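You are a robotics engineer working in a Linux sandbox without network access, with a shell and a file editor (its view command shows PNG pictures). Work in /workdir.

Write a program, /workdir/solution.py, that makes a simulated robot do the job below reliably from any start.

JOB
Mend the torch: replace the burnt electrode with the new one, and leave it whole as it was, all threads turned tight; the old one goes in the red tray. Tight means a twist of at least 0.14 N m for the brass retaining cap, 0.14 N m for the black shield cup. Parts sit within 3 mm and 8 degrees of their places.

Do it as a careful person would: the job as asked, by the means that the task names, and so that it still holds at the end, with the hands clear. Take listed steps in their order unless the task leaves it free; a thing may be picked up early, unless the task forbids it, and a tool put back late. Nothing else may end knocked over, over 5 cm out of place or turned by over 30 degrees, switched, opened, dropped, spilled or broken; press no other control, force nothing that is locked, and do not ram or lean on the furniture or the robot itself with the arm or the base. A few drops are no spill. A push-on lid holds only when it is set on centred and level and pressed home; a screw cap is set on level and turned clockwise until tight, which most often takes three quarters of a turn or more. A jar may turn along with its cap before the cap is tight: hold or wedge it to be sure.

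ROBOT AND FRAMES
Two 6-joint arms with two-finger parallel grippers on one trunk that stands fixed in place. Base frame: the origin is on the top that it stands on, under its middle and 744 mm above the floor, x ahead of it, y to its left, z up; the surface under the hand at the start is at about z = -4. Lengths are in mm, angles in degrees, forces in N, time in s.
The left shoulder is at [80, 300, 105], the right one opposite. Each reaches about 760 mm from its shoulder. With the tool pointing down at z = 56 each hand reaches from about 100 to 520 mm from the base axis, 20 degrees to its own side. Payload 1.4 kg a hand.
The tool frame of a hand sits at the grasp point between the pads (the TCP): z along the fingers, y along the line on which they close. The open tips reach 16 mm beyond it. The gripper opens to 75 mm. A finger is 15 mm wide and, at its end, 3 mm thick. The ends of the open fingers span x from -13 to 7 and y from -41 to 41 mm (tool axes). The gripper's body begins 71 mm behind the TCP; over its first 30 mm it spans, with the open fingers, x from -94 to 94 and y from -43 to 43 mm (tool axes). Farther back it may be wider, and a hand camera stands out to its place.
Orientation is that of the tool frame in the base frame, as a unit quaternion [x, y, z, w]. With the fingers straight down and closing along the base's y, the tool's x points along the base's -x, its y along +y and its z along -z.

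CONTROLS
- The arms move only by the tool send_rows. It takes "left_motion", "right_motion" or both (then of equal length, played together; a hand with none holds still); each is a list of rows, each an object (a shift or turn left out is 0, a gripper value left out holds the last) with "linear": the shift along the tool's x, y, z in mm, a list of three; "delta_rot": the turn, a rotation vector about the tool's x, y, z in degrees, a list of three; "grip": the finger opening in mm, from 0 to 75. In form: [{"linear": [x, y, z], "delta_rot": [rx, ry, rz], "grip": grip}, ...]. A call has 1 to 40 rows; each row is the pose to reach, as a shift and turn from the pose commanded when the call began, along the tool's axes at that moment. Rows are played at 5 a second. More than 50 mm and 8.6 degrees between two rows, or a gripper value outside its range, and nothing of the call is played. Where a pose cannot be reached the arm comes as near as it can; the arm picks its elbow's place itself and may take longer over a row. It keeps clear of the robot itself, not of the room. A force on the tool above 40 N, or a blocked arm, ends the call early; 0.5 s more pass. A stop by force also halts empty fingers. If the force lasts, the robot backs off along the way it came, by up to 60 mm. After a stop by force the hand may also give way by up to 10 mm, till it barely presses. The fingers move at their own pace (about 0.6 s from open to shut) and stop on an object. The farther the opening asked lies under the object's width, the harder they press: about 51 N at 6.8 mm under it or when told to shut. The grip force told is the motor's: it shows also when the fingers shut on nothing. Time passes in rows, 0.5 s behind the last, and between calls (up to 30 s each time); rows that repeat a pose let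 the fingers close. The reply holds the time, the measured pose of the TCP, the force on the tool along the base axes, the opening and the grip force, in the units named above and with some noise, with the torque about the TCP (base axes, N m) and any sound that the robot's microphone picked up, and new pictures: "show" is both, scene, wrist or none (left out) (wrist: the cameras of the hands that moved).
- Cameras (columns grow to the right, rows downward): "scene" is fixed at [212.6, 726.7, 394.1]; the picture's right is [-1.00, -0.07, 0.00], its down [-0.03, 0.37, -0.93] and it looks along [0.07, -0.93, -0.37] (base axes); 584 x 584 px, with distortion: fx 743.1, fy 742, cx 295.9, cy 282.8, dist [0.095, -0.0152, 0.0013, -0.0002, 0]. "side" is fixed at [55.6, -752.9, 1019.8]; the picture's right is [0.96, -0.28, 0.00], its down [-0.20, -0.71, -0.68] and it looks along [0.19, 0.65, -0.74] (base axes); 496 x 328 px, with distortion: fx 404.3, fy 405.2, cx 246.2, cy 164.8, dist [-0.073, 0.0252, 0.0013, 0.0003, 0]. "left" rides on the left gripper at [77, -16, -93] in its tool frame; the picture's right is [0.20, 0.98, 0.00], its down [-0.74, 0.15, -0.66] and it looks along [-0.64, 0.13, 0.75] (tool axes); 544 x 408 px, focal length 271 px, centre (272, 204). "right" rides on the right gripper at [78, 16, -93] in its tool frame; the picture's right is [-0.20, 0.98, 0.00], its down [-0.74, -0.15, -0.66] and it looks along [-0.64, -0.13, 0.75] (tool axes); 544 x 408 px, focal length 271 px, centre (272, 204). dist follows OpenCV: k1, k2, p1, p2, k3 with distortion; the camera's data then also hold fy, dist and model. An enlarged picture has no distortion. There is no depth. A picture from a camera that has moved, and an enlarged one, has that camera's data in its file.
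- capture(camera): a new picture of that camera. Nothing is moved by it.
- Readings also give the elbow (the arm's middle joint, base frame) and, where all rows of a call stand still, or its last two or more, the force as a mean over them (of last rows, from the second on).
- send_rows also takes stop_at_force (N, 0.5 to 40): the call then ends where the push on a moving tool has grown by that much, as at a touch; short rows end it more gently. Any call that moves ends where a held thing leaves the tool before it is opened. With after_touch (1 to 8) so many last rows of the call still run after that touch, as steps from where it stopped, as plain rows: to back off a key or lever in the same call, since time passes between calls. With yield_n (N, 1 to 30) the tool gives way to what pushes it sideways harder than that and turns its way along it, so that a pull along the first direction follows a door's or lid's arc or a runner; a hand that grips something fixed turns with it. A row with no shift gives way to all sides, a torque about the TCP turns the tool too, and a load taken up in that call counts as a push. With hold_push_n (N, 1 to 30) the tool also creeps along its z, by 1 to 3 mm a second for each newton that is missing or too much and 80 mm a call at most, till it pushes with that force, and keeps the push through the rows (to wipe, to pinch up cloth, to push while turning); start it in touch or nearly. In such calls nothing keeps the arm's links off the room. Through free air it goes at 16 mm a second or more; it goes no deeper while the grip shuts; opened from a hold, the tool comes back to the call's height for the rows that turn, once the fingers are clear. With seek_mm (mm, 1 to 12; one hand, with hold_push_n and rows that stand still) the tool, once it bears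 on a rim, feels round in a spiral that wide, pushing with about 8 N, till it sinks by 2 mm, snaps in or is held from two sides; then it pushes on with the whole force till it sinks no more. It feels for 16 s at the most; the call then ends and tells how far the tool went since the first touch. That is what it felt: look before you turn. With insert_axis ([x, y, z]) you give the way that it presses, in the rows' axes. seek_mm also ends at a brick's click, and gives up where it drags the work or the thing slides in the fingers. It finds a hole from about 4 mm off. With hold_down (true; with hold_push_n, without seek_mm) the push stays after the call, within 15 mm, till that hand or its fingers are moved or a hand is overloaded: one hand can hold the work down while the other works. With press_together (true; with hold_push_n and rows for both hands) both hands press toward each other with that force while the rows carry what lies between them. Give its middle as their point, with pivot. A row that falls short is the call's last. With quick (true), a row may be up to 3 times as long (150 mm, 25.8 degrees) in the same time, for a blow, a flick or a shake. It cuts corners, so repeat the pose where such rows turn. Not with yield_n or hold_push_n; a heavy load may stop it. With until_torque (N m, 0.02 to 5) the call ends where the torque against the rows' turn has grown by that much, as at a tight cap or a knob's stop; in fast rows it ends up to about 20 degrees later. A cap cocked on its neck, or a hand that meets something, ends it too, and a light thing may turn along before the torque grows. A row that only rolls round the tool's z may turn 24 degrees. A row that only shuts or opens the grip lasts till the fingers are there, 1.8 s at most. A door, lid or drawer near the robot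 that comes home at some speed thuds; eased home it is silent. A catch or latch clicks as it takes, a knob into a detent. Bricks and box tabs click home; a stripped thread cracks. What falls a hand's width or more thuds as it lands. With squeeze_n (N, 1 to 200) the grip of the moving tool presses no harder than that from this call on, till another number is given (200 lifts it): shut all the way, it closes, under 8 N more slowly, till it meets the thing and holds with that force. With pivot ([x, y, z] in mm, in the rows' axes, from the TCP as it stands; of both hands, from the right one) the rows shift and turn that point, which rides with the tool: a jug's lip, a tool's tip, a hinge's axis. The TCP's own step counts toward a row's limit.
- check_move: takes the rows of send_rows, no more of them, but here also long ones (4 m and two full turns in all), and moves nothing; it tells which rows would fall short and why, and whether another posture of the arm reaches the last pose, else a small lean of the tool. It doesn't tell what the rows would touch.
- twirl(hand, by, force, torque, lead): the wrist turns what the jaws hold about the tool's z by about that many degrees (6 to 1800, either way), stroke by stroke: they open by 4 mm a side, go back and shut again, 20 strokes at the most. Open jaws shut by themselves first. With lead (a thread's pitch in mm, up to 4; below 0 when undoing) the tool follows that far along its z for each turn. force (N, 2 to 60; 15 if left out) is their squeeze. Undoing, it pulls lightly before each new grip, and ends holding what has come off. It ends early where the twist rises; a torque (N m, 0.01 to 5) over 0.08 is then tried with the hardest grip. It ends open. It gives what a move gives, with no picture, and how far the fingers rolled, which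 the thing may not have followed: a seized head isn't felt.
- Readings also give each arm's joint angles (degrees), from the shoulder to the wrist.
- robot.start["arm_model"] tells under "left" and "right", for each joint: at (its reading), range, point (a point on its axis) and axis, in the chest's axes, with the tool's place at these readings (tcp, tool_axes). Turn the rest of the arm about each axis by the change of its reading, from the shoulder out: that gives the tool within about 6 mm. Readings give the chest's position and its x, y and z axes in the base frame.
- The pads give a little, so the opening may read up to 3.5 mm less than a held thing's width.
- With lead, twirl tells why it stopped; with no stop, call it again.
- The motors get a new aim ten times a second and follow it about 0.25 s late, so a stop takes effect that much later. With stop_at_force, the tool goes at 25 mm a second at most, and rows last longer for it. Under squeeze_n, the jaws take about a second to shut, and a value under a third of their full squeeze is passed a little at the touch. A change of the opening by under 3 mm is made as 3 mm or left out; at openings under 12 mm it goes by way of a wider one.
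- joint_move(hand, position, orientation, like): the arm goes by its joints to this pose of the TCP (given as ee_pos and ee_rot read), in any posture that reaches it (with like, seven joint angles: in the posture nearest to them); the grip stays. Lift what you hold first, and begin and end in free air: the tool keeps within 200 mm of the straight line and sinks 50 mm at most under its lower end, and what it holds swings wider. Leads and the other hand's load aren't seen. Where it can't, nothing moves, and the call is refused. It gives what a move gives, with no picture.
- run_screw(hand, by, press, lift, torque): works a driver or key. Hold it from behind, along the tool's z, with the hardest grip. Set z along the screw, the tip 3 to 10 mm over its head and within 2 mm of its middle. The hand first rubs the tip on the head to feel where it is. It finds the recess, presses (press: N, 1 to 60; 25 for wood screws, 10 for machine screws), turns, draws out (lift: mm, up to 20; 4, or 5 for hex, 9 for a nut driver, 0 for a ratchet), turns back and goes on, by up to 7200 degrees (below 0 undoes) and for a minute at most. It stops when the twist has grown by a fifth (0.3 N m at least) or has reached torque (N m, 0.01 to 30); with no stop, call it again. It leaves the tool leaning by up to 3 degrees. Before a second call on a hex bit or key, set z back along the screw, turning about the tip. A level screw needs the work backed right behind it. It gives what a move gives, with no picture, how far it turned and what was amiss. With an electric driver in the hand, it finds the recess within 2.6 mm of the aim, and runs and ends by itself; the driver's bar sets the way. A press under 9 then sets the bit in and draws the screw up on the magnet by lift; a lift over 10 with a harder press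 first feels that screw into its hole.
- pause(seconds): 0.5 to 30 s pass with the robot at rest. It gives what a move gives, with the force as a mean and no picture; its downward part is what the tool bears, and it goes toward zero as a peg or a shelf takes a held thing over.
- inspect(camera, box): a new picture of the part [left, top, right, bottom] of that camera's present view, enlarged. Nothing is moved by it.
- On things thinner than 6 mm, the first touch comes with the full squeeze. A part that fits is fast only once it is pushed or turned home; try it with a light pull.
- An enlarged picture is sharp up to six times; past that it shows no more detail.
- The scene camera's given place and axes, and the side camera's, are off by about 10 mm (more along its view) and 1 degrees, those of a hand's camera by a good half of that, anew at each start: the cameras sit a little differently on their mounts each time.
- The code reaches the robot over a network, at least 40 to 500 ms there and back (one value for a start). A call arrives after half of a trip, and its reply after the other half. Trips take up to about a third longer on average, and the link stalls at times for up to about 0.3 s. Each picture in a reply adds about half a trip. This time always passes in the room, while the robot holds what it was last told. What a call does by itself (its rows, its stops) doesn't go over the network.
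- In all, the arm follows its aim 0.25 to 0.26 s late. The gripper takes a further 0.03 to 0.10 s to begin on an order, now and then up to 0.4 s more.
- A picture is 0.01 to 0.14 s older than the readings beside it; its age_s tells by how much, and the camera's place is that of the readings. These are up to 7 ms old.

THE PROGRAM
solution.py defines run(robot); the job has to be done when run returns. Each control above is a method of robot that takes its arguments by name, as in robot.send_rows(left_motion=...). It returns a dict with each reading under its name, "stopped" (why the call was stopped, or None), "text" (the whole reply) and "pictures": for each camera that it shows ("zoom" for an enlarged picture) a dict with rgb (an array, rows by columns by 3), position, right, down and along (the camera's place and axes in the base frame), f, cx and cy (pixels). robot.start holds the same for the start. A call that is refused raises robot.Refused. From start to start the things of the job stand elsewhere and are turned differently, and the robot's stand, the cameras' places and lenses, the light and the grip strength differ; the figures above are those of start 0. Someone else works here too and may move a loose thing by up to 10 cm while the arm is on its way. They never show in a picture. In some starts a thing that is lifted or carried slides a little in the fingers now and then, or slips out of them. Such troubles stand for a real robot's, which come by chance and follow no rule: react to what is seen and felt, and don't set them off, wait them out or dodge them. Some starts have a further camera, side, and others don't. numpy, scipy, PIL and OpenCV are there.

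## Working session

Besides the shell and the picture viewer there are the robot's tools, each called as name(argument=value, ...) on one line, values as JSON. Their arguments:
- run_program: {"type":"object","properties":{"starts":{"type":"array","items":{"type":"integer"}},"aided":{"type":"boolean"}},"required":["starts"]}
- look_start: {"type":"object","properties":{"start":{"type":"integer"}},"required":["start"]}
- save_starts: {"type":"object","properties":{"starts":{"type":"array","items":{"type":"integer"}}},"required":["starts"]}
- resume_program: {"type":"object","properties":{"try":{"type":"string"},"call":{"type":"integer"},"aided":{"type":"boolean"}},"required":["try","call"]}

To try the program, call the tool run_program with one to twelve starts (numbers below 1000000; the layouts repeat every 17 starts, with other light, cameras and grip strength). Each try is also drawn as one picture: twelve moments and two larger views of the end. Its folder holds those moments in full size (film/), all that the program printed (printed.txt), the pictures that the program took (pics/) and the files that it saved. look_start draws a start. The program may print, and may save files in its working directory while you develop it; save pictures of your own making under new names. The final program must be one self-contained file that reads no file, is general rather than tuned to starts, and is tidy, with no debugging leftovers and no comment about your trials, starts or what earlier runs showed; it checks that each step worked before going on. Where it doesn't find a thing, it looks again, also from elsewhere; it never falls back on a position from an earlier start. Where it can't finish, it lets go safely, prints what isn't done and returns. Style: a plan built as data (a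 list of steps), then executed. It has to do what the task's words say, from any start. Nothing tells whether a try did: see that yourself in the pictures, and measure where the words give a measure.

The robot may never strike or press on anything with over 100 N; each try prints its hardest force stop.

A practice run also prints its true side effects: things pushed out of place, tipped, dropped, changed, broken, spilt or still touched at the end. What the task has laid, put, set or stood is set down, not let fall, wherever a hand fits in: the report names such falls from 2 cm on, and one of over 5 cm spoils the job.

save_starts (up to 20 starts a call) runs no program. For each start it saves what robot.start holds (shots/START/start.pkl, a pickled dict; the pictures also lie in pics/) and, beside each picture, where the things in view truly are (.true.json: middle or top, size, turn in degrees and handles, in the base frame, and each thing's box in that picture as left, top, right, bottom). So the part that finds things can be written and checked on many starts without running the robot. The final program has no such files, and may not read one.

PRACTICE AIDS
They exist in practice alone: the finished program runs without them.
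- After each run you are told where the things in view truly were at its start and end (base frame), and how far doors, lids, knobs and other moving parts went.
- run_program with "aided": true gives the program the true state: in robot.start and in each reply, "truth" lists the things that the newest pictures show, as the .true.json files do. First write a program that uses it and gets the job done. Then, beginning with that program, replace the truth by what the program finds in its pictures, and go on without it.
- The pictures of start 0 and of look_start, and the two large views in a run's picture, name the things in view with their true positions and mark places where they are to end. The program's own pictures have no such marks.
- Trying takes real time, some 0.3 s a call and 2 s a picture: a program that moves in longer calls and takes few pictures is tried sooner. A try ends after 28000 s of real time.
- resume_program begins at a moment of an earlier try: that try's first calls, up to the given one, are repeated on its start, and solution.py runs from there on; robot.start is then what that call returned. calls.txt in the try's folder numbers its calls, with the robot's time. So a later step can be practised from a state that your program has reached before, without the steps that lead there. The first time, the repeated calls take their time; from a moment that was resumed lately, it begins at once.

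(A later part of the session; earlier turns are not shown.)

```bash
cd /workdir && cat src/2_vision.py
```

```text
# -------------------------------------------------------------------------------------- vision

TABLE_RGB = np.array([98, 120, 81], np.float32)
# Hue, saturation and value of each colour, each as the four corners of a trapezoid.
ANY = (-999, -998, 998, 999)
COLOURS = {
    'red': ((-30, -20, 8, 13), (0.45, 0.6, 2, 3), (25, 40, 998, 999)),
    'copper': ((6, 11, 28, 34), (0.5, 0.68, 2, 3), (35, 60, 998, 999)),
    'brass': ((28, 34, 60, 72), (0.45, 0.62, 2, 3), (25, 45, 998, 999)),
    'brown': ((2, 9, 32, 45), (0.18, 0.3, 0.62, 0.75), (12, 22, 140, 190)),
    'cream': (ANY, (-2, -1, 0.4, 0.55), (90, 125, 998, 999)),
    'black': (ANY, (-2, -1, 0.28, 0.4), (-2, -1, 100, 135)),
}


def white_balance(pictures):
    """Gains that give the table its usual colour in these pictures of one camera."""
    pixels = np.vstack([picture['rgb'][::4, ::4].reshape(-1, 3) for picture in pictures]).astype(np.float32)
    table = pixels[pixels[:, 1] > 1.03 * pixels[:, [0, 2]].max(axis=1)]
    return TABLE_RGB / np.median(table, axis=0) if len(table) > 500 else np.ones(3, np.float32)


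class View:
    """A picture of a hand camera with its place in the bench frame."""

    def __init__(self, picture, gains, camera, hands):
        self.camera, self.focal = camera, picture['f']
        self.centre = np.array([picture['cx'], picture['cy']]) - 0.5
        self.rgb = cv2.GaussianBlur(picture['rgb'].astype(np.float32), (0, 0), 0.7) * gains
        self.shades = {}
        self.clear = np.ones(self.rgb.shape[:2], np.float32)
        for block in (block for tool, opening in hands for block in to_world(tool, hand_blocks(opening))):
            if self.depth(block).min() > 5:
                cv2.fillConvexPoly(self.clear, cv2.convexHull(self.project(block).round().astype(np.int32)), 0)

    @property
    def eye(self):
        return self.camera[:3, 3]

    def depth(self, points):
        return to_local(self.camera, points)[..., 2]

    def project(self, points):
        local = to_local(self.camera, points)
        return local[..., :2] / np.maximum(local[..., 2:], 1) * self.focal + self.centre

    def hit(self, pixel, height):
        """Where the line of sight through the pixel comes down to that height."""
        ray = self.camera[:3, :3] @ np.r_[(pixel - self.centre) / self.focal, 1]
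        return self.eye + ray * (height - self.eye[2]) / min(ray[2], -1e-3)

    def shade(self, colour):
        """For each pixel, from 0 to 1, how well it has that colour."""
        if colour not in self.shades:
            red, green, blue = cv2.split(self.rgb)
            if colour == 'blue':
                shade = ((blue - np.maximum(red, green)) / (blue + green + 10) + 0.04) / 0.14
            elif colour == 'green':
                shade = np.minimum((green - np.maximum(red, blue)) / (green + 15) / 0.06,
                                   (green - (red + blue) / 2 - 3) / 4)
            elif colour == 'steel':
                shade = 1 - self.shade('blue')
            else:
                hue, saturation, value = cv2.split(cv2.cvtColor(self.rgb, cv2.COLOR_RGB2HSV))
                channels = ((hue + 60) % 360 - 60, saturation * value / (value + 4), value)
                shade = np.min([np.interp(channel, corners, (0, 1, 1, 0))
                                for channel, corners in zip(channels, COLOURS[colour])], axis=0)
                shade = np.minimum(shade, 1 - self.shade('green'))
            self.shades[colour] = np.clip(shade, 0, 1).astype(np.float32)
        return self.shades[colour]

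    def outlines(self, thing, frame, others=()):
        """For each solid of the thing in that pose: its colour and the outline that is in sight."""
        for solid in thing.solids:
            points, normals = solid.outline(to_local(frame, self.eye), thing.spacing)
            points, normals = to_world(frame, points), normals @ frame[:3, :3].T
            band = points[:, None] + normals[:, None] * [[-1.5], [0], [1]]
            seen = sample(self.clear, self.project(band)).min(axis=1) > 0.99
            sight = (points + 0.7 * normals)[:, None] + unit(self.eye - points)[:, None] * SIGHT_STEPS
            for other, place in [(thing, frame)] + [(other, other.pose) for other in others]:
                local = to_local(place, sight)
                if (norm(local[..., :2], axis=2) < other.radius).any():
                    for piece in other.solids:
                        matters = (SIGHT_STEPS[:, 0] > 0) | (piece.colour == solid.colour)
                        seen &= ~piece.contains(local[:, matters]).any(axis=1)
            if seen.any():
                yield solid.colour, points[seen], normals[seen]

    def edge_offsets(self, colour, points, normals, reach):
        """How far out along each normal the colour ends; NaN where it does not end within reach."""
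        pixel = self.depth(points).mean() / self.focal
        step = max(pixel / 2, reach / 30)
        flank = int(max(2.5 * pixel, 0.4 * reach, 0.7) / step)
        count = int(max(reach, 2 * pixel) / step)
        along = (np.arange(-count - flank, count + flank) + 0.5) * step
        profiles = sample(self.shade(colour), self.project(points[:, None] + normals[:, None] * along[:, None]))
        sums = np.pad(np.cumsum(profiles, axis=1), ((0, 0), (1, 0)))
        drop = (2 * sums[:, flank:-flank] - sums[:, :-2 * flank] - sums[:, 2 * flank:]) / flank
        best = np.argmax(drop - 0.1 * np.linspace(-1, 1, 2 * count + 1) ** 2, axis=1)
        offsets = (best - count) * step
        fine = offsets[:, None] + np.linspace(-2.5, 2.5, 11) * pixel
        rgb = sample(self.rgb, self.project(points[:, None] + normals[:, None] * fine[..., None]))
        contrast = rgb[:, :1] - rgb[:, -1:]
        inside = np.sum((rgb - rgb[:, -1:]) * contrast, axis=2) / (np.sum(contrast ** 2, axis=2) + 1)
        offsets = offsets + (np.clip(inside, 0, 1).mean(axis=1) - 0.5) * 5.5 * pixel * (colour not in RAWLESS)
        return np.where((drop.max(axis=1) > 0.3) & (abs(best - count) < count), offsets, np.nan)


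SIGHT_STEPS = np.r_[np.geomspace(1.5, 170, 36), -np.geomspace(1.5, 80, 24)][:, None]
RAWLESS = ('blue',)


def sample(image, pixels):
    if not pixels.size:
        return np.zeros(pixels.shape[:-1])
    return cv2.remap(image, pixels.astype(np.float32), None, cv2.INTER_LINEAR)


class Fit:
    """The pose near a first guess at which a thing's outline lies best on the edges in the views.

    slack tells how far the guess may be off (three turns, three shifts), quality is the share of
    the outline in sight that lies on an edge, and spread the covariance of the pose.
    """

    def __init__(self, thing, views, guess, slack, others=(), reach=6.0):
        self.pose, self.quality = guess, 0.0
        prior = np.diag(1 / np.square(slack, dtype=float))
        self.spread = inv(prior)
        for reach in np.maximum(reach * np.array([1, 0.7, 0.45, 0.25, 0.1]), 1.3):
            rows = [np.c_[np.radians(np.cross(points - to_world(self.pose, thing.middle), normals)), normals,
                          view.edge_offsets(colour, points, normals, reach), view.depth(points) / view.focal]
                    for view in views for colour, points, normals in view.outlines(thing, self.pose, others)]
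            rows = np.vstack(rows + [np.zeros((0, 8))])
            found = rows[np.isfinite(rows[:, 6])]
            if len(found) < 8:
                self.quality = 0.0
                return
            slopes, offsets, pixel = found[:, :6], found[:, 6], found[:, 7]
            pull, change = prior @ difference(self.pose, guess, thing.middle), np.zeros(6)
            for scale in reach * np.array([1, 0.5, 0.25, 0.2, 0.2]):
                weights = 1 / (1 + ((offsets - slopes @ change) / scale) ** 2) / (0.4 ** 2 + pixel ** 2)
                self.spread = inv(slopes.T * weights @ slopes + prior)
                change = self.spread @ (slopes.T * weights @ offsets - pull)
            self.pose = displaced(self.pose, change, thing.middle)
            self.quality = np.sum(abs(offsets - slopes @ change) < 0.45 + 0.6 * pixel) / max(len(rows), 25)


def match(view, thing, frame, shifts, others=()):
    """The best of these shifts in the picture for the thing's outline, with its score up to 1."""
    scores, count = np.zeros(len(shifts)), 0
    margin = np.clip(thing.radius / 8, 1.8, 4)
    for colour, points, normals in view.outlines(thing, frame, others):
        inner, outer = (view.project(points + side * margin * normals)[::2] + shifts[:, None] for side in (-1, 1))
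        inner, alike, table = (sample(view.shade(name) * view.clear, pixels)
                               for name, pixels in ((colour, inner), (colour, outer), ('green', outer)))
        scores += np.sum(inner * (0.75 * (1 - alike) + 0.25 * table), axis=1)
        count += inner.shape[1]
    best = np.argmax(scores)
    return scores[best] / max(count, 25), shifts[best]


def shift_grid(half_width, half_height, step):
    xs, ys = (np.arange(-(half // step), half // step + 1) * step for half in (half_width, half_height))
    return np.stack(np.meshgrid(xs, ys), axis=-1).reshape(-1, 2)


def candidates(view, thing, others=()):
    """Poses on the table in which the thing would explain a patch of its colour, best first."""
    mask = (view.shade(thing.solids[0].colour) * view.clear > 0.5).astype(np.uint8)
    mask = cv2.morphologyEx(mask, cv2.MORPH_OPEN, np.ones((3, 3)))
    mask = cv2.morphologyEx(mask, cv2.MORPH_CLOSE, np.ones((5, 5)))
    anchor = UP * thing.solids[0].heights.max() / 2
    found = []
    for left, top, width, height, area in cv2.connectedComponentsWithStats(mask)[2][1:]:
        middle = np.array([left + width / 2, top + height / 2])
        pixel = view.depth(view.hit(middle, anchor[2])) / view.focal
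        if pixel * view.focal > 650 or area * pixel ** 2 < 0.35 * thing.radius ** 2 + 25:
            continue
        step = max(1, 1.2 * thing.spacing / pixel, max(width, height) / 50)
        shifts, options = shift_grid(width / 2, height / 2, step), []
        for rotation in thing.resting_turns():
            level = -((thing.cloud - anchor) @ rotation[2]).min()
            frame = pose(rotation, view.hit(middle, level) - rotation @ anchor)
            score, shift = match(view, thing, frame, shifts, others)
            options.append((score, pose(rotation, view.hit(middle + shift, level) - rotation @ anchor)))
        found.append(sorted(options, key=lambda option: -option[0]))
    return sorted(found, key=lambda options: -options[0][0])


def fingertips(opening):
    return np.array([[4.5, side * (opening / 2 + 1.3), 15.5] for side in (-1, 1)])


def find_fingertips(view, tool, opening):
    """Pairs of a fingertip in the tool frame and the direction in which the camera sees it."""
    labels = ndimage.label(ndimage.binary_opening(view.shade('black') > 0.5, iterations=2))[0]
    rows, columns = np.nonzero(np.isin(labels, labels[-1][labels[-1] > 0]))
    dark = np.c_[columns, rows]
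    tips = fingertips(opening)
    expected = view.project(to_world(tool, tips))
    roots = view.project(to_world(tool, tips * [1, 1 + 8 / opening, -1]))
    for tip, pixel, other, root in zip(tips, expected, expected[::-1], roots):
        away = norm(dark - pixel, axis=1)
        near = dark[(away < 0.17 * view.focal) & (away < norm(dark - other, axis=1))]
        if len(near):
            along = unit(pixel - root)
            reach = near @ along
            apex = near[reach > reach.max() - view.focal / 135].mean(axis=0)
            apex += along * (reach.max() + 0.3 - apex @ along)
            if norm(apex - pixel) < 0.16 * view.focal:
                yield tip, (apex - view.centre) / view.focal
```

```bash
cd /workdir && cat src/3_arm.py
```

```text
# ---------------------------------------------------------------------------------------- arms

JOINTS = [0, 1, 3, 4, 5, 6]
HAND_CENTRE = (-40, 0, -90)
# What calibration finds, and how large it may be: the turn and shift of the arm's foot, the
# offsets of the joints, their sag under the hand's weight, the turn and shift of the camera.
ERROR_SIZES = np.r_[1.5, 1.5, 8, 40, 40, 12, [3.0] * 6, [0.25] * 6, [0.7] * 3, [7.0] * 3]
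ARM_SCATTER = np.diag([0.1, 0.1, 0.1, 0.3, 0.3, 0.3]) ** 2


def picture_pose(picture):
    axes = np.c_[picture['right'], picture['down'], picture['along']]
    return pose(Rotation.from_matrix(axes).as_matrix(), picture['position'])


class Chain:
    """The kinematics by which the robot reckons its readings and its rows."""

    def __init__(self, model, chest):
        self.home = np.array(model['at'])[JOINTS]
        self.low, self.high = np.array(model['range'])[JOINTS].T + [[1], [-1]]
        self.points = to_world(chest, np.array(model['point'])[JOINTS])
        self.axes = unit(np.array(model['axis'])[JOINTS]) @ chest[:3, :3].T
        self.tool = chest @ pose(Rotation.from_matrix(np.transpose(model['tool_axes'])).as_matrix(), model['tcp'])
        self.twists = np.zeros((6, 4, 4))
        self.twists[:, :3, :3] = np.cross(np.eye(3), self.axes[:, None])
        self.twists[:, :3, 3] = np.cross(self.points, self.axes)

    def links(self, joints):
        turns = np.radians(joints - self.home)[:, None, None]
        steps = np.eye(4) + np.sin(turns) * self.twists + (1 - np.cos(turns)) * (self.twists @ self.twists)
        return np.array(list(itertools.accumulate(steps, np.matmul)))

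    def forward(self, joints):
        return self.links(joints)[-1] @ self.tool

    def jacobian(self, joints, point=(0, 0, 0)):
        links = self.links(joints)
        axes = np.einsum('nij,nj->ni', links[:, :3, :3], self.axes)
        origins = np.einsum('nij,nj->ni', links[:, :3, :3], self.points) + links[:, :3, 3]
        return np.c_[axes, np.radians(np.cross(axes, to_world(links[-1] @ self.tool, point) - origins))].T

    def solve(self, target, joints, forward):
        """The joint angles near the given ones that come nearest the target, and by what they miss it."""
        weights = np.array([2.0, 2, 2, 1, 1, 1])
        for _ in range(30):
            miss = difference(target, forward(joints)) * weights
            slopes = self.jacobian(joints) * weights[:, None]
            for _ in range(2):
                step = np.linalg.solve(slopes.T @ slopes + 0.01 * np.eye(6), slopes.T @ miss)
                slopes = slopes * ~np.where(step > 0, joints >= self.high, joints <= self.low)
            if abs(step).max() < 0.003:
                break
            joints = np.clip(joints + step * min(1, 30 / abs(step).max()), self.low, self.high)
        return joints, norm(miss)

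    def angles_of(self, reading, joints):
        """Refines joint readings by a finer reading of the tool's pose."""
        for _ in range(2):
            miss = difference(reading, self.forward(joints))
            joints = joints + np.linalg.lstsq(self.jacobian(joints), miss, rcond=1e-3)[0]
        return joints


class Calibration:
    """Where tool and camera truly are at given joint readings, learnt from the camera's pictures."""

    def __init__(self, chain, mount):
        self.chain, self.mount = chain, mount
        self.errors = np.zeros(len(ERROR_SIZES))
        self.sightings, self.tips = [], []

    @property
    def foot(self):
        return displaced(np.eye(4), self.errors[:6], self.chain.points[0])

    def tool(self, joints):
        levers = self.chain.jacobian(joints, HAND_CENTRE)[5]
        return self.foot @ self.chain.forward(joints + self.errors[6:12] + self.errors[12:18] * levers)

    @property
    def true_mount(self):
        return displaced(self.mount, self.errors[18:])

    def camera(self, joints):
        return self.tool(joints) @ self.true_mount

    def add_sighting(self, view, fit):
        weight = np.linalg.cholesky(inv(fit.spread + ARM_SCATTER)).T
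        self.sightings.append((view.joints, inv(view.camera) @ fit.pose, weight))

    def update(self, torch):
        def residuals(scaled):
            self.errors = scaled * ERROR_SIZES
            parts = [weight @ difference(self.camera(joints) @ seen, torch.pose, torch.middle)
                     for joints, seen, weight in self.sightings]
            for tip, direction in self.tips:
                local = to_local(self.true_mount, tip)
                parts.append((local[:2] - direction * local[2]) / 0.25)
            return np.concatenate([part / (1 + part @ part / 10) ** 0.4 for part in parts] + [scaled])

        self.errors = least_squares(residuals, self.errors / ERROR_SIZES, ftol=1e-4, max_nfev=25).x * ERROR_SIZES


class Arm:
    """Moves one hand in the bench frame and takes pictures with its camera."""

    def __init__(self, robot, hand):
        start = robot.start
        self.robot, self.hand, self.side = robot, hand, 1 if hand == 'left' else -1
        self.chain = Chain(start['arm_model'][hand], pose(np.transpose(start['chest axes']), start['chest position']))
        self.read(start)
        self.goal = self.joints
        self.model = Calibration(self.chain, None)
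        self.lens, self.gains = None, np.ones(3, np.float32)
        self.load = self.grasp = None

    def read(self, reply):
        self.reading = pose(Rotation.from_quat(reply[self.hand + '_ee_rot']).as_matrix(), reply[self.hand + '_ee_pos'])
        self.joints = self.chain.angles_of(self.reading, np.array(reply[self.hand + '_joint angles'])[JOINTS])
        self.opening = reply[self.hand + '_gripper_width']
        self.force = np.array(reply[self.hand + '_ft_force'])
        self.twist = reply[self.hand + '_wrist_torque'][2]

    @property
    def tool(self):
        return self.model.tool(self.joints)

    @property
    def shoulder(self):
        return to_world(self.model.foot, self.chain.points[0]) * [1, 1, 0]

    def heading(self, point):
        return bearing(point - self.shoulder)

    def distance(self, point):
        return norm((point - self.shoulder)[:2])

    def solve(self, tool, near=None):
        """Joint angles for that pose of the tool and whether they reach it."""
        if near is None:
            near = self.chain.home.copy()
            home = self.heading(self.model.tool(near)[:3, 3])
            near[0] += (self.heading(tool[:3, 3]) - home) * self.chain.axes[0, 2]
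        joints, miss = self.chain.solve(tool, near, self.model.tool)
        return joints, miss < 0.3

    def play(self, path, opening=None, **options):
        """Goes through the joint angles, one a row, and comes to rest. False if it was stopped."""
        path = list(path) + [path[-1]] * 2
        for first in range(0, len(path), 40):
            chunk, origin = path[first:first + 40], inv(self.chain.forward(self.goal))
            steps = [origin @ self.chain.forward(joints) for joints in chunk]
            grip = {} if opening is None else {'grip': float(opening)}
            rows = [{'linear': step[:3, 3].tolist(), 'delta_rot': turn_vector(step[:3, :3]).tolist(), **grip}
                    for step in steps]
            reply = self.robot.send_rows(**{self.hand + '_motion': rows}, **options)
            self.read(reply)
            self.goal = chunk[-1]
            if reply['stopped'] or norm(difference(self.reading, self.chain.forward(self.goal))[3:]) > 20:
                self.goal = self.joints
                return False
        return True

    def sweep(self, stops, opening=None):
        """Goes by the joints through free air, from one set of angles to the next."""
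        path = []
        for start, end in zip([self.goal] + stops, stops):
            frames = [self.chain.forward(joints) for joints in np.linspace(start, end, 13)]
            steps = np.array([difference(*pair) for pair in zip(frames, frames[1:])]).reshape(12, 2, 3)
            count = int(12 * (norm(steps, axis=2) / [7, 30]).max()) + 1
            path += list(np.linspace(start, end, count + 1)[1:])
        if not self.play(path, opening):
            raise Setback(f'the {self.hand} arm was stopped on its way')

    def follow(self, tools, **options):
        path = [self.goal]
        for tool in tools:
            path.append(self.solve(tool, path[-1])[0])
        return self.play(path[1:], **options)

    def push(self, tool, pace=12, **options):
        """Moves the command straight to that pose, wherever the hand itself has got to."""
        start = self.model.tool(self.goal)
        change = difference(tool, start)
        count = int(max(norm(change[:3]) / 6, norm(change[3:]) / pace)) + 1
        return self.follow([displaced(start, change * (k + 1) / count) for k in range(count)], **options)

    def move(self, tool, within=3.0, **options):
        """Moves straight through free air, making up for the soft joints' lag until it is there."""
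        for _ in range(4):
            self.goal = self.joints
            if not self.push(tool, **options):
                break
            miss = difference(tool, self.tool)
            if norm(miss) < within:
                return
            if norm(miss[3:]) > 9:
                break
        if norm(difference(tool, self.tool)) > 4:
            raise Setback(f'the {self.hand} hand was held up')

    def lower(self, tool):
        """Feels its way down to a little under that pose; tells how far over it the hand came to bear."""
        start, rest = self.model.tool(self.goal), self.force[2]
        height = self.tool[2, 3]
        drop = height - tool[2, 3]
        for depth in np.r_[np.linspace(0, drop - 1, int(max(drop, 0) / 4) + 2)[1:], drop + 1.5, drop + 3, drop + 5]:
            free = self.push(shifted(start, -UP * depth), pace=3)
            lag = depth - (height - self.tool[2, 3])
            if not free:
                break
            if lag > 1.8 and self.force[2] - rest > 3:
                self.push(shifted(start, -UP * (depth - lag + 1)), pace=3)
                break
        return self.tool[2, 3] - tool[2, 3]

    def shut(self, part, squeeze):
        self.play([self.goal], opening=0, squeeze_n=squeeze)
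        if not self.holds(part):
            raise Setback(f'the fingers shut to {self.opening:.0f} mm, not on the {part.name}')

    def holds(self, part):
        return 0.6 * part.width < self.opening < part.width + 2.5

    def release(self, opening):
        self.play([self.goal], opening=opening)
        self.load = None

    def picture(self, point=None, radius=None):
        """The whole picture, or one enlarged on the ball of that radius round the point."""
        if point is None:
            self.lens = self.robot.capture(camera=self.hand)['pictures'][self.hand]
            if self.model.mount is None:
                self.model.mount = inv(self.reading) @ picture_pose(self.lens)
            return self.lens
        size = np.array(self.lens['rgb'].shape[1::-1])
        local = to_local(self.model.camera(self.joints), point)
        scale = self.lens['f'] / max(local[2], 30)
        half = size / 2 * np.clip(2 * radius * scale * norm(local) / max(local[2], 30) / size[1], 1 / 6, 1)
        middle = np.clip(local[:2] * scale + [self.lens['cx'], self.lens['cy']], half, size - half)
        box = np.r_[middle - half, middle + half].round().astype(int).tolist()
        return self.robot.inspect(camera=self.hand, box=box)['pictures']['zoom']

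    def view(self, picture, other=None):
        joints = self.chain.solve(picture_pose(picture) @ inv(self.model.mount),
                                  picture.setdefault('joints', self.joints), self.chain.forward)[0]
        joints = self.chain.angles_of(picture_pose(picture) @ inv(self.model.mount), joints)
        hands = [(self.model.tool(joints), picture.setdefault('opening', self.opening))]
        view = View(picture, self.gains, self.model.camera(joints), hands + ([(other.tool, other.opening)] if other else []))
        view.joints = joints
        return view
```

```bash
cd /workdir && cat src/4_bench.py
```

```text
# --------------------------------------------------------------------------------------- bench

CELL = 5.0
LEVELS = np.r_[0:48:8, 48:300:14]
TRAVEL_HEIGHTS = (0, 110, 145, 185)
# Survey poses of the left hand, mirrored for the right: place from the shoulder, heading.
SURVEY = [((190, -20), -15), ((190, -60), -65), ((180, -110), -115), ((170, -200), -40)]
# Views of the torch: heading from the arm's own, pitch, roll, distance from the torch, height.
CALIBRATION_VIEWS = [(0, 12, 0, 65, 180), (0, 15, 80, 55, 175), (-40, 22, 0, 80, 165), (-50, 0, 0, 45, 160),
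                     (0, 30, 0, 90, 160), (50, 0, 0, 45, 160), (40, 22, 0, 80, 165), (0, 15, -80, 55, 175),
                     (25, 15, 0, 110, 85), (-25, 22, 0, 110, 85)]
# How far a guess may be off: turns about x, y, z and shifts along them.
UNKNOWN = (4, 4, 10, 30, 30, 30)
CALIBRATED = (0.2, 0.2, 0.2, 1, 1, 1)
STANDING = (0.5, 0.5, 6, 10, 10, 1.5)
FALLEN = (8, 8, 12, 10, 10, 4)
LOOSE = (4, 4, 4, 2.5, 2.5, 3)


class Bench:
    """What stands where, and how the arms look at it and move among it."""

    def __init__(self, robot):
        self.arms = [Arm(robot, 'left'), Arm(robot, 'right')]
        self.things = make_things()
        self.whole_torch, self.torch, self.tray = self.things.pop('whole torch'), self.things['torch'], self.things['tray']
        self.parts = [thing for thing in self.things.values() if isinstance(thing, Part)]
        self.album = []
        self.clutter = np.zeros((0, 3))
        self.table = None
        self.resting = set()

    # Moving.

    def partner(self, arm):
        return self.arms[arm is self.arms[0]]

    def nearest_arm(self, point):
        return min(self.arms, key=lambda arm: arm.distance(point))

    def known(self, *but):
        return [thing for thing in self.things.values() if thing.pose is not None and thing not in but]

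    def obstacles(self, *but):
        clouds = [self.clutter]
        for thing in self.known(*but):
            hollow = (abs(thing.cloud[:, :2]) < (48, 33)).all(axis=1) & (thing is self.tray)
            clouds.append(to_world(thing.pose, thing.cloud[~hollow]))
        return cKDTree(np.vstack(clouds))

    @staticmethod
    def gaps(obstacles, tool, opening):
        near = obstacles.data[obstacles.query_ball_point(to_world(tool, (-20, 0, -95)), 165)]
        return np.r_[hand_gaps(to_local(tool, near), opening), 99]

    def raised(self, arm, tool, height):
        """Joint angles that put the tool at least that high, leaning it outward if they must."""
        outward = np.cross(toward(arm.heading(tool[:3, 3])), UP)
        for tilt in range(0, 91, 6):
            high = pose(turn(outward * tilt) @ tool[:3, :3], np.r_[tool[:2, 3], max(tool[2, 3], height)])
            joints, reached = arm.solve(high)
            if reached:
                return joints
        raise Setback(f'a place is out of the {arm.hand} arm\'s reach')

    def travel(self, arm, tool, opening=None):
        """Takes the hand to that pose by the lowest way that is clear."""
        obstacles = self.obstacles(arm.load)

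        def clear(joints):
            frame = arm.model.tool(joints)
            carried = to_world(frame @ arm.grasp, arm.load.cloud) if arm.load else to_world(frame, [PAD])
            return min(self.gaps(obstacles, frame, opening or arm.opening).min(),
                       obstacles.query(carried, distance_upper_bound=20)[0].min(), carried[:, 2].min()) > 12

        for height in TRAVEL_HEIGHTS:
            stops = [self.raised(arm, frame, height) for frame in (arm.tool, tool)]
            if all(map(clear, np.linspace(*stops, 25)[1:-1])):
                break
        self.resting.discard(arm)
        arm.sweep(stops + [self.raised(arm, tool, 0)], opening)

    def rest(self, arm):
        """Parks the hand beside the work, where its camera has the torch in view."""
        if arm not in self.resting:
            place = arm.shoulder + [165, 0, 225]
            place[1] = arm.side * max(arm.side * place[1], arm.side * self.torch.centre[1] + 310)
            to_torch = (self.torch.centre + 50 * UP - place) @ aim(arm.heading(place), 20)
            roll = np.clip(bearing(-to_torch), -108, 108)
            self.travel(arm, pose(aim(arm.heading(place), 20, roll), place), opening=75)
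            self.resting.add(arm)

    def bring(self, arm, tool, opening=None):
        self.rest(self.partner(arm))
        self.travel(arm, tool, opening)

    def face(self, arm, point, heading=0, pitch=10, roll=0, distance=45, height=170):
        """Brings the camera to a view of the point. False if there is no reach or room for it."""
        rotation = aim(arm.heading(point) + heading, pitch, roll)
        sight = toward(bearing(rotation @ [-1, 0, 1.2]))
        tool = pose(rotation, np.r_[point[:2], height] - distance * sight)
        if not arm.solve(tool)[1] or arm.distance(tool[:3, 3]) < 125 or self.gaps(self.obstacles(), tool, 75).min() < 8:
            return False
        self.bring(arm, tool, opening=75)
        return True

    # Looking.

    def look(self, arm, point=None, radius=None):
        return arm.view(arm.picture(point, radius), self.partner(arm))

    def measure(self, thing, views, guess, slack, search=8.0):
        """Fits the thing near the guess, after a coarse search up to that far from it."""
        others = self.known(thing, self.tray) if thing in self.things.values() else []
        rows = [np.c_[np.diag(1 / np.array(slack[3:])), np.zeros(3)]]
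        for view in views:
            pixel = max(view.depth(to_world(guess, thing.middle)), 30) / view.focal
            score, shift = match(view, thing, guess, shift_grid(search, search, max(1, search / 15)) / pixel, others)
            if score > 0.3:
                rows.append(np.c_[view.camera[:3, :2].T, shift * pixel])
        rows = np.vstack(rows)
        guess = shifted(guess, np.linalg.lstsq(rows[:, :3], rows[:, 3], rcond=None)[0])
        return Fit(thing, views, guess, slack, others, reach=np.clip(thing.radius / 4, 4, 10))

    def look_at_torch(self, arm, top):
        """A view of the torch up to that height, with the camera's place corrected by the torch itself."""
        view = self.look(arm, to_world(self.torch.pose, UP * (top + 20) / 2), (top - 20) / 2 + 12)
        fit = Fit(self.torch, [view], self.torch.pose, CALIBRATED, self.known(self.torch, self.tray), reach=3)
        if fit.quality > 0.4:
            view.camera = self.torch.pose @ inv(fit.pose) @ view.camera
        return view

    def measure_on_torch(self, arm, part, guess):
        """Fits a part on or over the torch as both hand cameras see it."""
        part.pose = guess
        views = [self.look_at_torch(one, guess[2, 3] + part.height) for one in (arm, self.partner(arm))]
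        return self.measure(part, views, guess, LOOSE)

    def seat(self, part, screwed=False):
        return pose(LEVEL, to_world(self.torch.pose, UP * (part.seat + part.thread * (not screwed))))

    def on_torch(self, frame):
        return bool(frame is not None and frame[2, 3] > 50 and norm(frame[:2, 3] - self.torch.pose[:2, 3]) < 20)

    def stack_top(self, but):
        return max([self.torch.height] + [part.pose[2, 3] + part.height for part in self.parts
                                          if part is not but and self.on_torch(part.pose)])

    def survey(self):
        """Looks over the table with both hands, learns the fingertips' places and finds the torch."""
        def visit(arm, place, heading):
            place = arm.shoulder + [place[0], place[1] * arm.side, 190]
            roll = arm.heading(place) - heading * arm.side
            arm.sweep([self.raised(arm, pose(aim(arm.heading(place), 10, roll), place), 0)], opening=75)

        self.album, self.resting = [], set()
        for arm in self.arms:
            visit(arm, *SURVEY[0])
        for arm in self.arms:
            overviews, close_ups = [], []
            for stop, opening in zip(SURVEY, (75, 40, 75, 25)):
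                visit(arm, *stop)
                overviews.append(arm.picture())
                arm.view(overviews[-1])
                arm.release(opening)
                close_ups.append(arm.picture(to_world(arm.tool, fingertips(0)[0]), opening * 0.38 + 18))
                arm.view(close_ups[-1])
            visit(arm, *SURVEY[0])
            arm.gains = white_balance(overviews)
            for picture in close_ups:
                view = arm.view(picture)
                arm.model.tips += find_fingertips(view, arm.model.tool(view.joints), picture['opening'])
            if len(arm.model.tips) < 4:
                raise Setback(f'the {arm.hand} camera does not see its fingertips')
            arm.model.update(self.whole_torch)
            self.album += [(arm, picture) for picture in overviews]
        views = [arm.view(picture) for arm, picture in self.album]
        fits = [Fit(self.whole_torch, [view], options[0][1], UNKNOWN, reach=10)
                for view in views for options in candidates(view, self.whole_torch)[:2] if options[0][0] > 0.3]
        fits = [fit for fit in fits if fit.quality > 0.6]
        if not fits:
            raise Setback('the torch is not to be seen')
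        best = min(fits, key=lambda fit: np.trace(fit.spread) / fit.quality ** 4).pose
        self.torch.pose = self.whole_torch.pose = pose(turn(UP * bearing(best[:3, 0])), best[:3, 3] * [1, 1, 0])
        for part in self.parts:
            part.pose = None if part is self.things['new'] else self.seat(part, screwed=True)

    def calibrate(self, arm):
        """Learns the arm's errors from views of the torch from many sides."""
        torch = self.whole_torch
        for viewpoint in CALIBRATION_VIEWS:
            if (len(arm.model.sightings) >= 3 or viewpoint[-1] >= 160) and self.face(arm, torch.centre, *viewpoint):
                doubt = 12 if arm.model.sightings else 50
                picture = arm.picture(torch.centre - 12 * UP, 62 + doubt)
                view = arm.view(picture)
                fit = self.measure(torch, [view], torch.pose, UNKNOWN, search=doubt)
                fit = Fit(torch, [view], fit.pose, UNKNOWN, reach=4)
                if fit.quality > 0.6:
                    arm.model.add_sighting(view, fit)
                    arm.model.update(torch)
                    self.album.append((arm, picture))
        if len(arm.model.sightings) < 5:
            raise Setback(f'the {arm.hand} camera has too few good views of the torch')

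    def map_table(self):
        """Takes all space as cluttered through which no camera has seen the green table top."""
        mast = np.mean([arm.shoulder for arm in self.arms], axis=0) - self.arms[0].chain.points[0] * [1, 0, 0]
        grid = mast + np.stack(np.meshgrid(np.arange(-40, 640, CELL), np.arange(-560, 560, CELL), LEVELS,
                                           indexing='ij'), axis=-1)
        empty = np.zeros(grid.shape[:3], bool)
        for arm, picture in self.album:
            view = arm.view(picture)
            green = cv2.erode(cv2.medianBlur(view.shade('green'), 3) * view.clear, np.ones((3, 3)),
                              iterations=int(view.focal / 150))
            empty |= sample(green, view.project(grid.reshape(len(grid), -1, 3))).reshape(empty.shape) > 0.5
        empty = np.logical_or.accumulate(empty, axis=2)
        empty |= (abs(to_local(self.torch.pose, grid)[..., :2]) < (62, 47)).all(axis=-1)
        full = ~empty & (LEVELS < 20 + 2 * CELL * ndimage.distance_transform_edt(~empty[..., 0])[..., None])
        full |= norm((grid - mast)[..., :2], axis=-1) < 55
        self.clutter = grid[full & ~ndimage.binary_erosion(full, border_value=1)] + 4 * UP
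        self.table = cKDTree(grid[..., 0, :][~full[..., 0]])

    def near_table(self, thing, frame):
        return self.table.query(to_world(frame, thing.middle) * [1, 1, 0])[0] < 55

    def examine(self, thing, point):
        """Looks closely from two sides for the thing near the point and notes its pose if it is there."""
        arm, views = self.nearest_arm(point), []
        for heading, pitch, height in ((-30, 10, 130), (30, 10, 130), (-30, 15, 170), (30, 15, 170), (0, 25, 170),
                                       (-70, 5, 160), (70, 5, 160), (0, 35, 130), (25, 35, 110)):
            if len(views) < 2 and self.face(arm, point, heading, pitch, 0, pitch * height / 50, height):
                views.append(self.look(arm, point, max(thing.radius, thing.height / 2) + 25))
        others = self.known(thing, self.tray)
        guesses = [guess for view in views for options in candidates(view, thing, others)[:2]
                   for score, guess in options[:3] if score > 0.3]
        fits = [Fit(thing, views, guess, FALLEN, others) for guess in guesses]
        fits = [fit for fit in fits if fit.quality > 0.55 and -5 < to_world(fit.pose, thing.cloud)[:, 2].min() < 20]
        if fits:
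            thing.pose = max(fits, key=lambda fit: fit.quality).pose
            outline = cKDTree(to_world(thing.pose, thing.cloud)[:, :2])
            self.clutter = self.clutter[outline.query(self.clutter[:, :2], distance_upper_bound=20)[0] > 12]
        return bool(fits)

    def overviews(self, point):
        """Views in which to look for a thing: earlier ones, then new ones round the point and the torch."""
        if point is None:
            yield [arm.view(picture) for arm, picture in self.album if picture['f'] == arm.lens['f']]
            point = self.torch.centre
        places = [point] + [point + 110 * toward(heading) for heading in (180, -90, 90, 0)]
        places += [self.torch.centre + 220 * toward(heading) for heading in (-130, -90, -45, 45, 90, 130)]
        for place in places:
            for arm in sorted(self.arms, key=lambda arm: arm.distance(place)):
                if arm.distance(place) < 480 and (self.face(arm, place, 0, 10, 0, 50, 190)
                                                  or self.face(arm, place, 0, 20, 0, 100, 190)):
                    yield [self.look(arm)]

    def search(self, thing):
        """Finds a thing that stands or lies somewhere on the table."""
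        last = None if thing.pose is None else thing.centre
        thing.pose, tried = None, []
        for views in self.overviews(last):
            others = self.known(thing, self.tray)
            leads = [options[0] for view in views for options in candidates(view, thing, others)]
            for score, guess in sorted(leads, key=lambda lead: -lead[0])[:4]:
                point = to_world(guess, thing.middle)
                if score > 0.35 and self.near_table(thing, guess) and sum(norm(point - old) < 15 for old in tried) < 2:
                    tried.append(point)
                    if self.examine(thing, point):
                        return
        raise Setback(f'the {thing.name} is not to be found')
```

```bash
cd /workdir && cat src/5_job.py
```

```text
# ----------------------------------------------------------------------------------------- job

CARRY_SQUEEZE = 25
CLEARANCE = 20
STROKE = 100
LEAD = 1.4
TIGHT = 0.4
TRIES = 6


class Job(Bench):
    """The steps of the work."""

    # Choosing grasps and places.

    def rise(self, part, frame):
        """How far a part must go up from that pose to be free to travel."""
        return (self.stack_top(part) if self.on_torch(frame) else 26) + CLEARANCE - frame[2, 3] * (lean(frame) < 30)

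    def hover(self, part, frame, tool):
        """The pose over a grasp at which the fingers, and the part if they hold it, are free to travel."""
        top = to_world(frame, part.cloud)[:, 2].max()
        return shifted(tool, UP * max(self.rise(part, frame), top + CLEARANCE - lowest_point(tool, part.opening)))

    def cost(self, arm, part, frame, tool, obstacles):
        """How awkward it is to hold the part in that pose with the tool in that one; inf if impossible."""
        joints, reached = arm.solve(tool)
        hover = self.hover(part, frame, tool)
        if not reached or lowest_point(tool, part.opening) < 0 or not arm.solve(hover, joints)[1]:
            return np.inf
        gaps = np.r_[self.gaps(obstacles, tool, part.opening), self.gaps(obstacles, hover, part.opening)]
        sight = np.linspace(to_world(tool, arm.model.true_mount[:3, 3]), to_world(frame, part.middle), 10)[1:7]
        room = np.minimum(joints - arm.chain.low, arm.chain.high - joints).min()
        return (max(0, 18 - gaps.min()) / 3 + 5 * np.log1p(np.sum(gaps <= 0))
                + max(0, 12 - obstacles.query(sight)[0].min()) / 3 + max(0, 10 - room) / 2
                + abs(joints[5]) / 60 + ((arm.distance(tool[:3, 3]) - 280) / 120) ** 2)

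    def grasps(self, arm, part, frame):
        """Poses of the tool that grip the part across its axis, each with a cost for its slant."""
        point = to_world(frame, UP * part.hold)
        if abs(frame[2, 2]) > 0.95:
            slants = [(arm.heading(point) + heading, pitch, abs(pitch - 20) / 10)
                      for heading in range(-90, 91, 30) for pitch in (10, 20, 30)]
        else:
            slants = [(bearing(frame[:3, 2] * side), pitch * side, (lean(frame) + pitch) / 20)
                      for side in (1, -1) for pitch in (-35, -20, 0, 30)]
        for heading, pitch, cost in slants:
            rotation = aim(heading, pitch)
            tool = pose(rotation, point - rotation @ PAD)
            yield shifted(tool, UP * np.clip(1.2 - lowest_point(tool, part.opening), 0, 4)), cost

    def placing(self, arm, part, grasp, frame, obstacles):
        """The least cost, and the tool's pose, to bring a part in that grasp to that pose in any heading."""
        tool = frame @ inv(grasp)
        ahead = arm.heading(frame[:3, 3]) - bearing(np.cross(tool[:3, 1], UP))
        options = []
        for heading in range(-120, 121, 30):
            change = np.r_[UP * (ahead + heading), 0, 0, 0]
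            turned = displaced(frame, change, part.middle)
            tool = turned @ inv(grasp)
            options.append((self.cost(arm, part, turned, tool, obstacles), turned))
        return min(options, key=lambda option: option[0])

    def free_place(self, arm, part):
        """A place on the table with room for the part and the hand, near the torch and out of the way."""
        obstacles = self.obstacles(part)
        places = self.table.data[::3]
        room = cKDTree(obstacles.data[:, :2]).query(places[:, :2])[0] - part.radius
        reach = norm(places - arm.shoulder, axis=1)
        costs = (np.maximum(45 - room, 0) / 4 + norm((places - self.torch.centre)[:, :2], axis=1) / 60
                 + (np.maximum(abs(reach - 290) - 80, 0) / 20) ** 2 + 99 * (room < 15))
        for other in self.parts:
            if other is not part and other.pose is not None and not self.on_torch(other.pose):
                costs += np.maximum(75 + part.height / 2 - norm((places - other.centre)[:, :2], axis=1), 0) / 20
        options = []
        for _ in range(8):
            place = places[np.argmin(costs)]
            frame = pose(LEVEL, place)
            ease = min(self.cost(arm, part, frame, tool, obstacles) for tool, slant in self.grasps(arm, part, frame)
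                       if not slant)
            options.append((costs.min() + ease, frame))
            costs += 99 * (norm(places - place, axis=1) < 30)
        return min(options, key=lambda option: option[0])[1]

    def choose_grasp(self, part, target=None):
        """The best arm and tool pose to take the part, such that it can then be brought to the target."""
        obstacles, options = self.obstacles(part), []
        for arm in self.arms:
            onward = {}
            for tool, slant in self.grasps(arm, part, part.pose):
                cost = slant + self.cost(arm, part, part.pose, tool, obstacles)
                if cost < np.inf and target is not None:
                    grasp = inv(tool) @ part.pose
                    key = round(np.degrees(np.arctan2(grasp[0, 2], grasp[2, 2])) / 5)
                    if key not in onward:
                        onward[key] = self.placing(arm, part, grasp, target, obstacles)[0]
                    cost += onward[key]
                options.append((cost, arm, tool))
        return min(options, key=lambda option: option[0])

    # Handling.

    def track(self, arm, part, views):
        """Measures a part again as the hand closes in on it."""
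        if self.on_torch(part.pose):
            fit = self.measure_on_torch(arm, part, part.pose)
        else:
            views.append(self.look(arm, part.centre, max(part.radius, part.height / 2) + 18))
            slack = STANDING if lean(part.pose) < 8 else FALLEN
            fit = self.measure(part, views[-1:], part.pose, slack)
            if len(views) > 1 and fit.quality > 0.45:
                fit = self.measure(part, views, fit.pose, slack, search=1)
        if fit.quality < 0.45:
            part.astray = True
            raise Setback(f'the {part.name} is not where it was')
        part.pose = fit.pose

    def pick(self, part, target=None):
        """Takes the part up and returns the arm that holds it."""
        for arm in self.arms:
            if arm.load is part:
                return arm
        cost, arm, tool = self.choose_grasp(part, target)
        if cost == np.inf:
            raise Setback(f'the {part.name} cannot be gripped where it is')
        offset, views = tool[:3, 3] - to_world(part.pose, UP * part.hold), []
        self.bring(arm, self.hover(part, part.pose, tool), part.opening)
        for within in (3.0, 0.5)[self.on_torch(part.pose):]:
            self.track(arm, part, views)
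            tool = pose(tool[:3, :3], to_world(part.pose, UP * part.hold) + offset)
            arm.move(shifted(tool, UP * 6 * (within > 1)), within)
        arm.shut(part, CARRY_SQUEEZE)
        grasp = inv(arm.tool) @ part.pose
        grasp = displaced(grasp, np.r_[turn_vector(swing(grasp[:3, 2], unit(grasp[:3, 2] * [1, 0, 1]))),
                                       0, -to_world(grasp, UP * part.hold)[1], 0], UP * part.hold)
        arm.load, arm.grasp = part, grasp
        lift = self.hover(part, part.pose, tool)[2, 3] - tool[2, 3]
        lifted = arm.push(shifted(arm.model.tool(arm.goal), UP * lift), pace=6)
        self.check_load(arm)
        if not lifted:
            arm.release(part.opening)
            raise Setback(f'the {part.name} does not come up')
        return arm

    @staticmethod
    def check_load(arm):
        part = arm.load
        if not arm.holds(part):
            arm.load, part.astray = None, True
            raise Setback(f'the {part.name} has left the fingers')
        part.pose = arm.tool @ arm.grasp

    def carry(self, arm, target):
        """Brings the load over the target; returns the target in the heading that suits the arm."""
        part = arm.load
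        cost, target = self.placing(arm, part, arm.grasp, target, self.obstacles(part))
        if cost == np.inf:
            raise Setback(f'the {part.name} cannot be brought to its place')
        self.bring(arm, self.hover(part, target, target @ inv(arm.grasp)))
        self.check_load(arm)
        return target

    def let_go(self, arm):
        part = arm.load
        self.check_load(arm)
        arm.release(part.opening)
        arm.move(self.hover(part, part.pose, arm.tool))

    def set_down(self, arm, target):
        """Sets the load down on the table or in the tray and sees that it stays there."""
        part = arm.load
        fit = self.measure(part, [self.look(arm, part.centre, part.height / 2 + 18)], part.pose, LOOSE)
        if fit.quality > 0.45 and norm(difference(fit.pose, part.pose, part.middle)[3:]) > 3:
            arm.grasp = inv(arm.tool) @ fit.pose
        tool = target @ inv(arm.grasp)
        arm.move(shifted(tool, 9 * UP))
        arm.lower(tool)
        self.let_go(arm)
        self.track(arm, part, [])

    def locate(self, part):
        """Makes sure that the part's pose is known, looking on the torch first if it went astray."""
        if not part.astray and part.pose is not None:
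            return
        last, arm = part.pose, self.nearest_arm(self.torch.centre)
        if last is not None and self.face(arm, self.torch.centre, 0, 20, 0, 40, 160):
            fit = self.measure_on_torch(arm, part, self.seat(part))
            part.pose = fit.pose if fit.quality > 0.55 else last
            part.astray = fit.quality <= 0.55
        if part.astray or part.pose is None:
            self.search(part)
        part.astray = False

    # Threads.

    def thread_tool(self, arm, part, roll, rise=0.0):
        place = self.seat(part, screwed=True)[:3, 3] + UP * (part.hold + PAD[2] + rise)
        return pose(aim(arm.heading(place), 0, roll), place)

    def straddle(self, part):
        """Brings the open fingers of the better placed arm straight down round a threaded part."""
        arm = min(self.arms, key=lambda arm: (not arm.solve(self.thread_tool(arm, part, 0, 3))[1],
                                              arm.distance(self.torch.centre)))
        tool = self.thread_tool(arm, part, 0)
        self.bring(arm, shifted(tool, UP * (self.stack_top(None) + CLEARANCE + 16 - tool[2, 3])), part.opening)
        arm.move(arm.model.tool(arm.solve(tool)[0]))
        return arm

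    def roll(self, arm, part, start, end, rise=(0, 0), **options):
        count = int(abs(end - start) / 7.5) + 2
        return arm.follow([self.thread_tool(arm, part, *step)
                           for step in np.linspace((start, rise[0]), (end, rise[1]), count)], **options)

    def present_roll(self, arm):
        return bearing(aim(arm.heading(self.torch.centre), 0).T @ arm.model.tool(arm.goal)[:3, 0])

    def regrip(self, arm, part, roll, squeeze):
        arm.release(part.opening)
        arm.goal = arm.joints
        if not self.roll(arm, part, self.present_roll(arm), roll):
            raise Setback(f'the open fingers met something round the {part.name}')
        arm.move(self.thread_tool(arm, part, roll), within=1.0)
        arm.shut(part, squeeze)

    def leave_thread(self, arm, part):
        """Lets go, draws back and returns how far over its screwed-down place the part is."""
        arm.release(part.opening)
        self.roll(arm, part, self.present_roll(arm), 0)
        place = to_world(self.torch.pose, UP * (self.stack_top(None) + CLEARANCE + 16))
        arm.move(pose(aim(arm.heading(place), 20), place))
        self.track(arm, part, [])
        return part.pose[2, 3] - part.seat

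    def unscrew(self, part):
        arm = self.straddle(part)
        lead, free = LEAD * 2 * STROKE / 360, False
        for _ in range(10):
            self.regrip(arm, part, STROKE, 35)
            self.roll(arm, part, STROKE, -STROKE, (0, lead))
            held, height = arm.model.tool(arm.goal), arm.tool[2, 3]
            arm.push(shifted(held, 6 * UP), pace=3)
            free = arm.tool[2, 3] - height > 4
            arm.push(held, pace=3)
            if free:
                break
        part.pose = self.seat(part)
        if self.leave_thread(arm, part) < part.thread - 1.5 or not free:
            raise Setback(f'the {part.name} is still on its thread')

    def wrench(self, arm, part):
        """Turns on by degrees with a firm grip; tells whether the twist reached the aim."""
        self.regrip(arm, part, -60, 45)
        rest = arm.twist
        for roll in np.arange(-59, -45):
            arm.push(self.thread_tool(arm, part, roll))
            if abs(arm.twist - rest) > TIGHT:
                arm.push(self.thread_tool(arm, part, roll - 2))
                return True
        return False

    def tighten(self, part):
        arm = self.straddle(part)
        lead, tight = LEAD * 2 * STROKE / 360, False
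        for stroke in range(10):
            self.regrip(arm, part, -STROKE, 18)
            ran = self.roll(arm, part, -STROKE, STROKE, (-1.2, -1.2 - lead), until_torque=0.15)
            tight = (not ran or stroke >= 5) and self.wrench(arm, part)
            if tight:
                break
        part.pose = self.seat(part, screwed=True)
        if self.leave_thread(arm, part) > 1.5 or not tight:
            raise Setback(f'the {part.name} is not screwed down tight')

    # Moving parts.

    def set_aside(self, part):
        self.locate(part)
        if self.on_torch(part.pose) or any(arm.load for arm in self.arms):
            arm = self.pick(part)
            self.set_down(arm, self.carry(arm, self.free_place(arm, part)))

    def in_tray(self, part):
        return (abs(to_local(self.tray.pose, part.centre)) < (48, 33, 30)).all()

    def discard(self, part):
        if not any(arm.load for arm in self.arms):
            self.locate(part)
            self.search(self.tray)
        if not self.in_tray(part):
            target = pose(LEVEL, np.r_[self.tray.centre[:2], 4])
            arm = self.pick(part, target)
            self.set_down(arm, self.carry(arm, target))

    def seated(self, part, fit):
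        miss = fit.pose[:3, 3] - self.seat(part)[:3, 3]
        return fit.quality > 0.4 and norm(miss[:2]) < 2.5 and abs(miss[2]) < 1.8 and lean(fit.pose) < 7

    def mount(self, part):
        seat = self.seat(part)
        self.locate(part)
        arm = self.pick(part, seat)
        seat = self.carry(arm, seat)
        mouth = self.stack_top(part) - seat[2, 3]
        for miss in [0 * UP, 0 * UP] + [1.5 * toward(heading) for heading in (0, 180, 90, 270)]:
            arm.move(shifted(seat @ inv(arm.grasp), UP * (mouth + 12)))
            self.check_load(arm)
            fit = self.measure_on_torch(arm, part, part.pose)
            if fit.quality > 0.4:
                arm.grasp = inv(arm.tool) @ fit.pose
            tool = shifted(seat @ inv(arm.grasp), miss)
            arm.move(shifted(tool, UP * (mouth + 6)), within=0.7)
            arm.move(shifted(tool, UP * (mouth + 2.5)), within=0.7)
            arm.lower(tool)
            self.check_load(arm)
            if self.seated(part, self.measure_on_torch(arm, part, part.pose)):
                break
            arm.push(shifted(arm.model.tool(arm.goal), UP * (tool[2, 3] + mouth + 10 - arm.tool[2, 3])), pace=6)
        else:
            raise Setback(f'the {part.name} does not go onto its seat')
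        self.let_go(arm)
        fit = self.measure_on_torch(arm, part, seat)
        if not self.seated(part, fit):
            part.astray = True
            raise Setback(f'the {part.name} did not stay on its seat')

    def finish(self):
        for arm in self.arms:
            self.rest(arm)

    def recover(self):
        """Draws an empty hand back from whatever it was doing."""
        for arm in self.arms:
            if arm not in self.resting and not arm.load:
                arm.release(min(75, arm.opening + 12))
                arm.goal = arm.joints
                arm.sweep([self.raised(arm, arm.tool, height) for height in np.linspace(arm.tool[2, 3], 175, 4)[1:]])


PLAN = [
    ('look over the table', Job.survey, None),
    ('calibrate the left arm', Job.calibrate, 'left'),
    ('calibrate the right arm', Job.calibrate, 'right'),
    ('map the table', Job.map_table, None),
    ('find the tray', Job.search, 'tray'),
    ('find the new electrode', Job.search, 'new'),
    ('unscrew the shield cup', Job.unscrew, 'cup'),
    ('set the shield cup aside', Job.set_aside, 'cup'),
    ('unscrew the retaining cap', Job.unscrew, 'cap'),
    ('set the retaining cap aside', Job.set_aside, 'cap'),
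    ('set the nozzle aside', Job.set_aside, 'nozzle'),
    ('set the swirl ring aside', Job.set_aside, 'ring'),
    ('put the burnt electrode in the tray', Job.discard, 'burnt'),
    ('put the new electrode in', Job.mount, 'new'),
    ('put the swirl ring on', Job.mount, 'ring'),
    ('put the nozzle on', Job.mount, 'nozzle'),
    ('put the retaining cap on', Job.mount, 'cap'),
    ('tighten the retaining cap', Job.tighten, 'cap'),
    ('put the shield cup on', Job.mount, 'cup'),
    ('tighten the shield cup', Job.tighten, 'cup'),
    ('take the hands clear', Job.finish, None),
]


def run(robot):
    job = Job(robot)
    subjects = {**job.things, **{arm.hand: arm for arm in job.arms}}
    for done, (text, step, subject) in enumerate(PLAN):
        for _ in range(TRIES):
            try:
                step(job, *([subjects[subject]] if subject else []))
                break
            except (Setback, robot.Refused) as trouble:
                print(f'While trying to {text}: {trouble}')
                job.recover()
        else:
            print('Not done:', '; '.join(text for text, _, _ in PLAN[done:]))
            return
    print('The torch is mended.')
```

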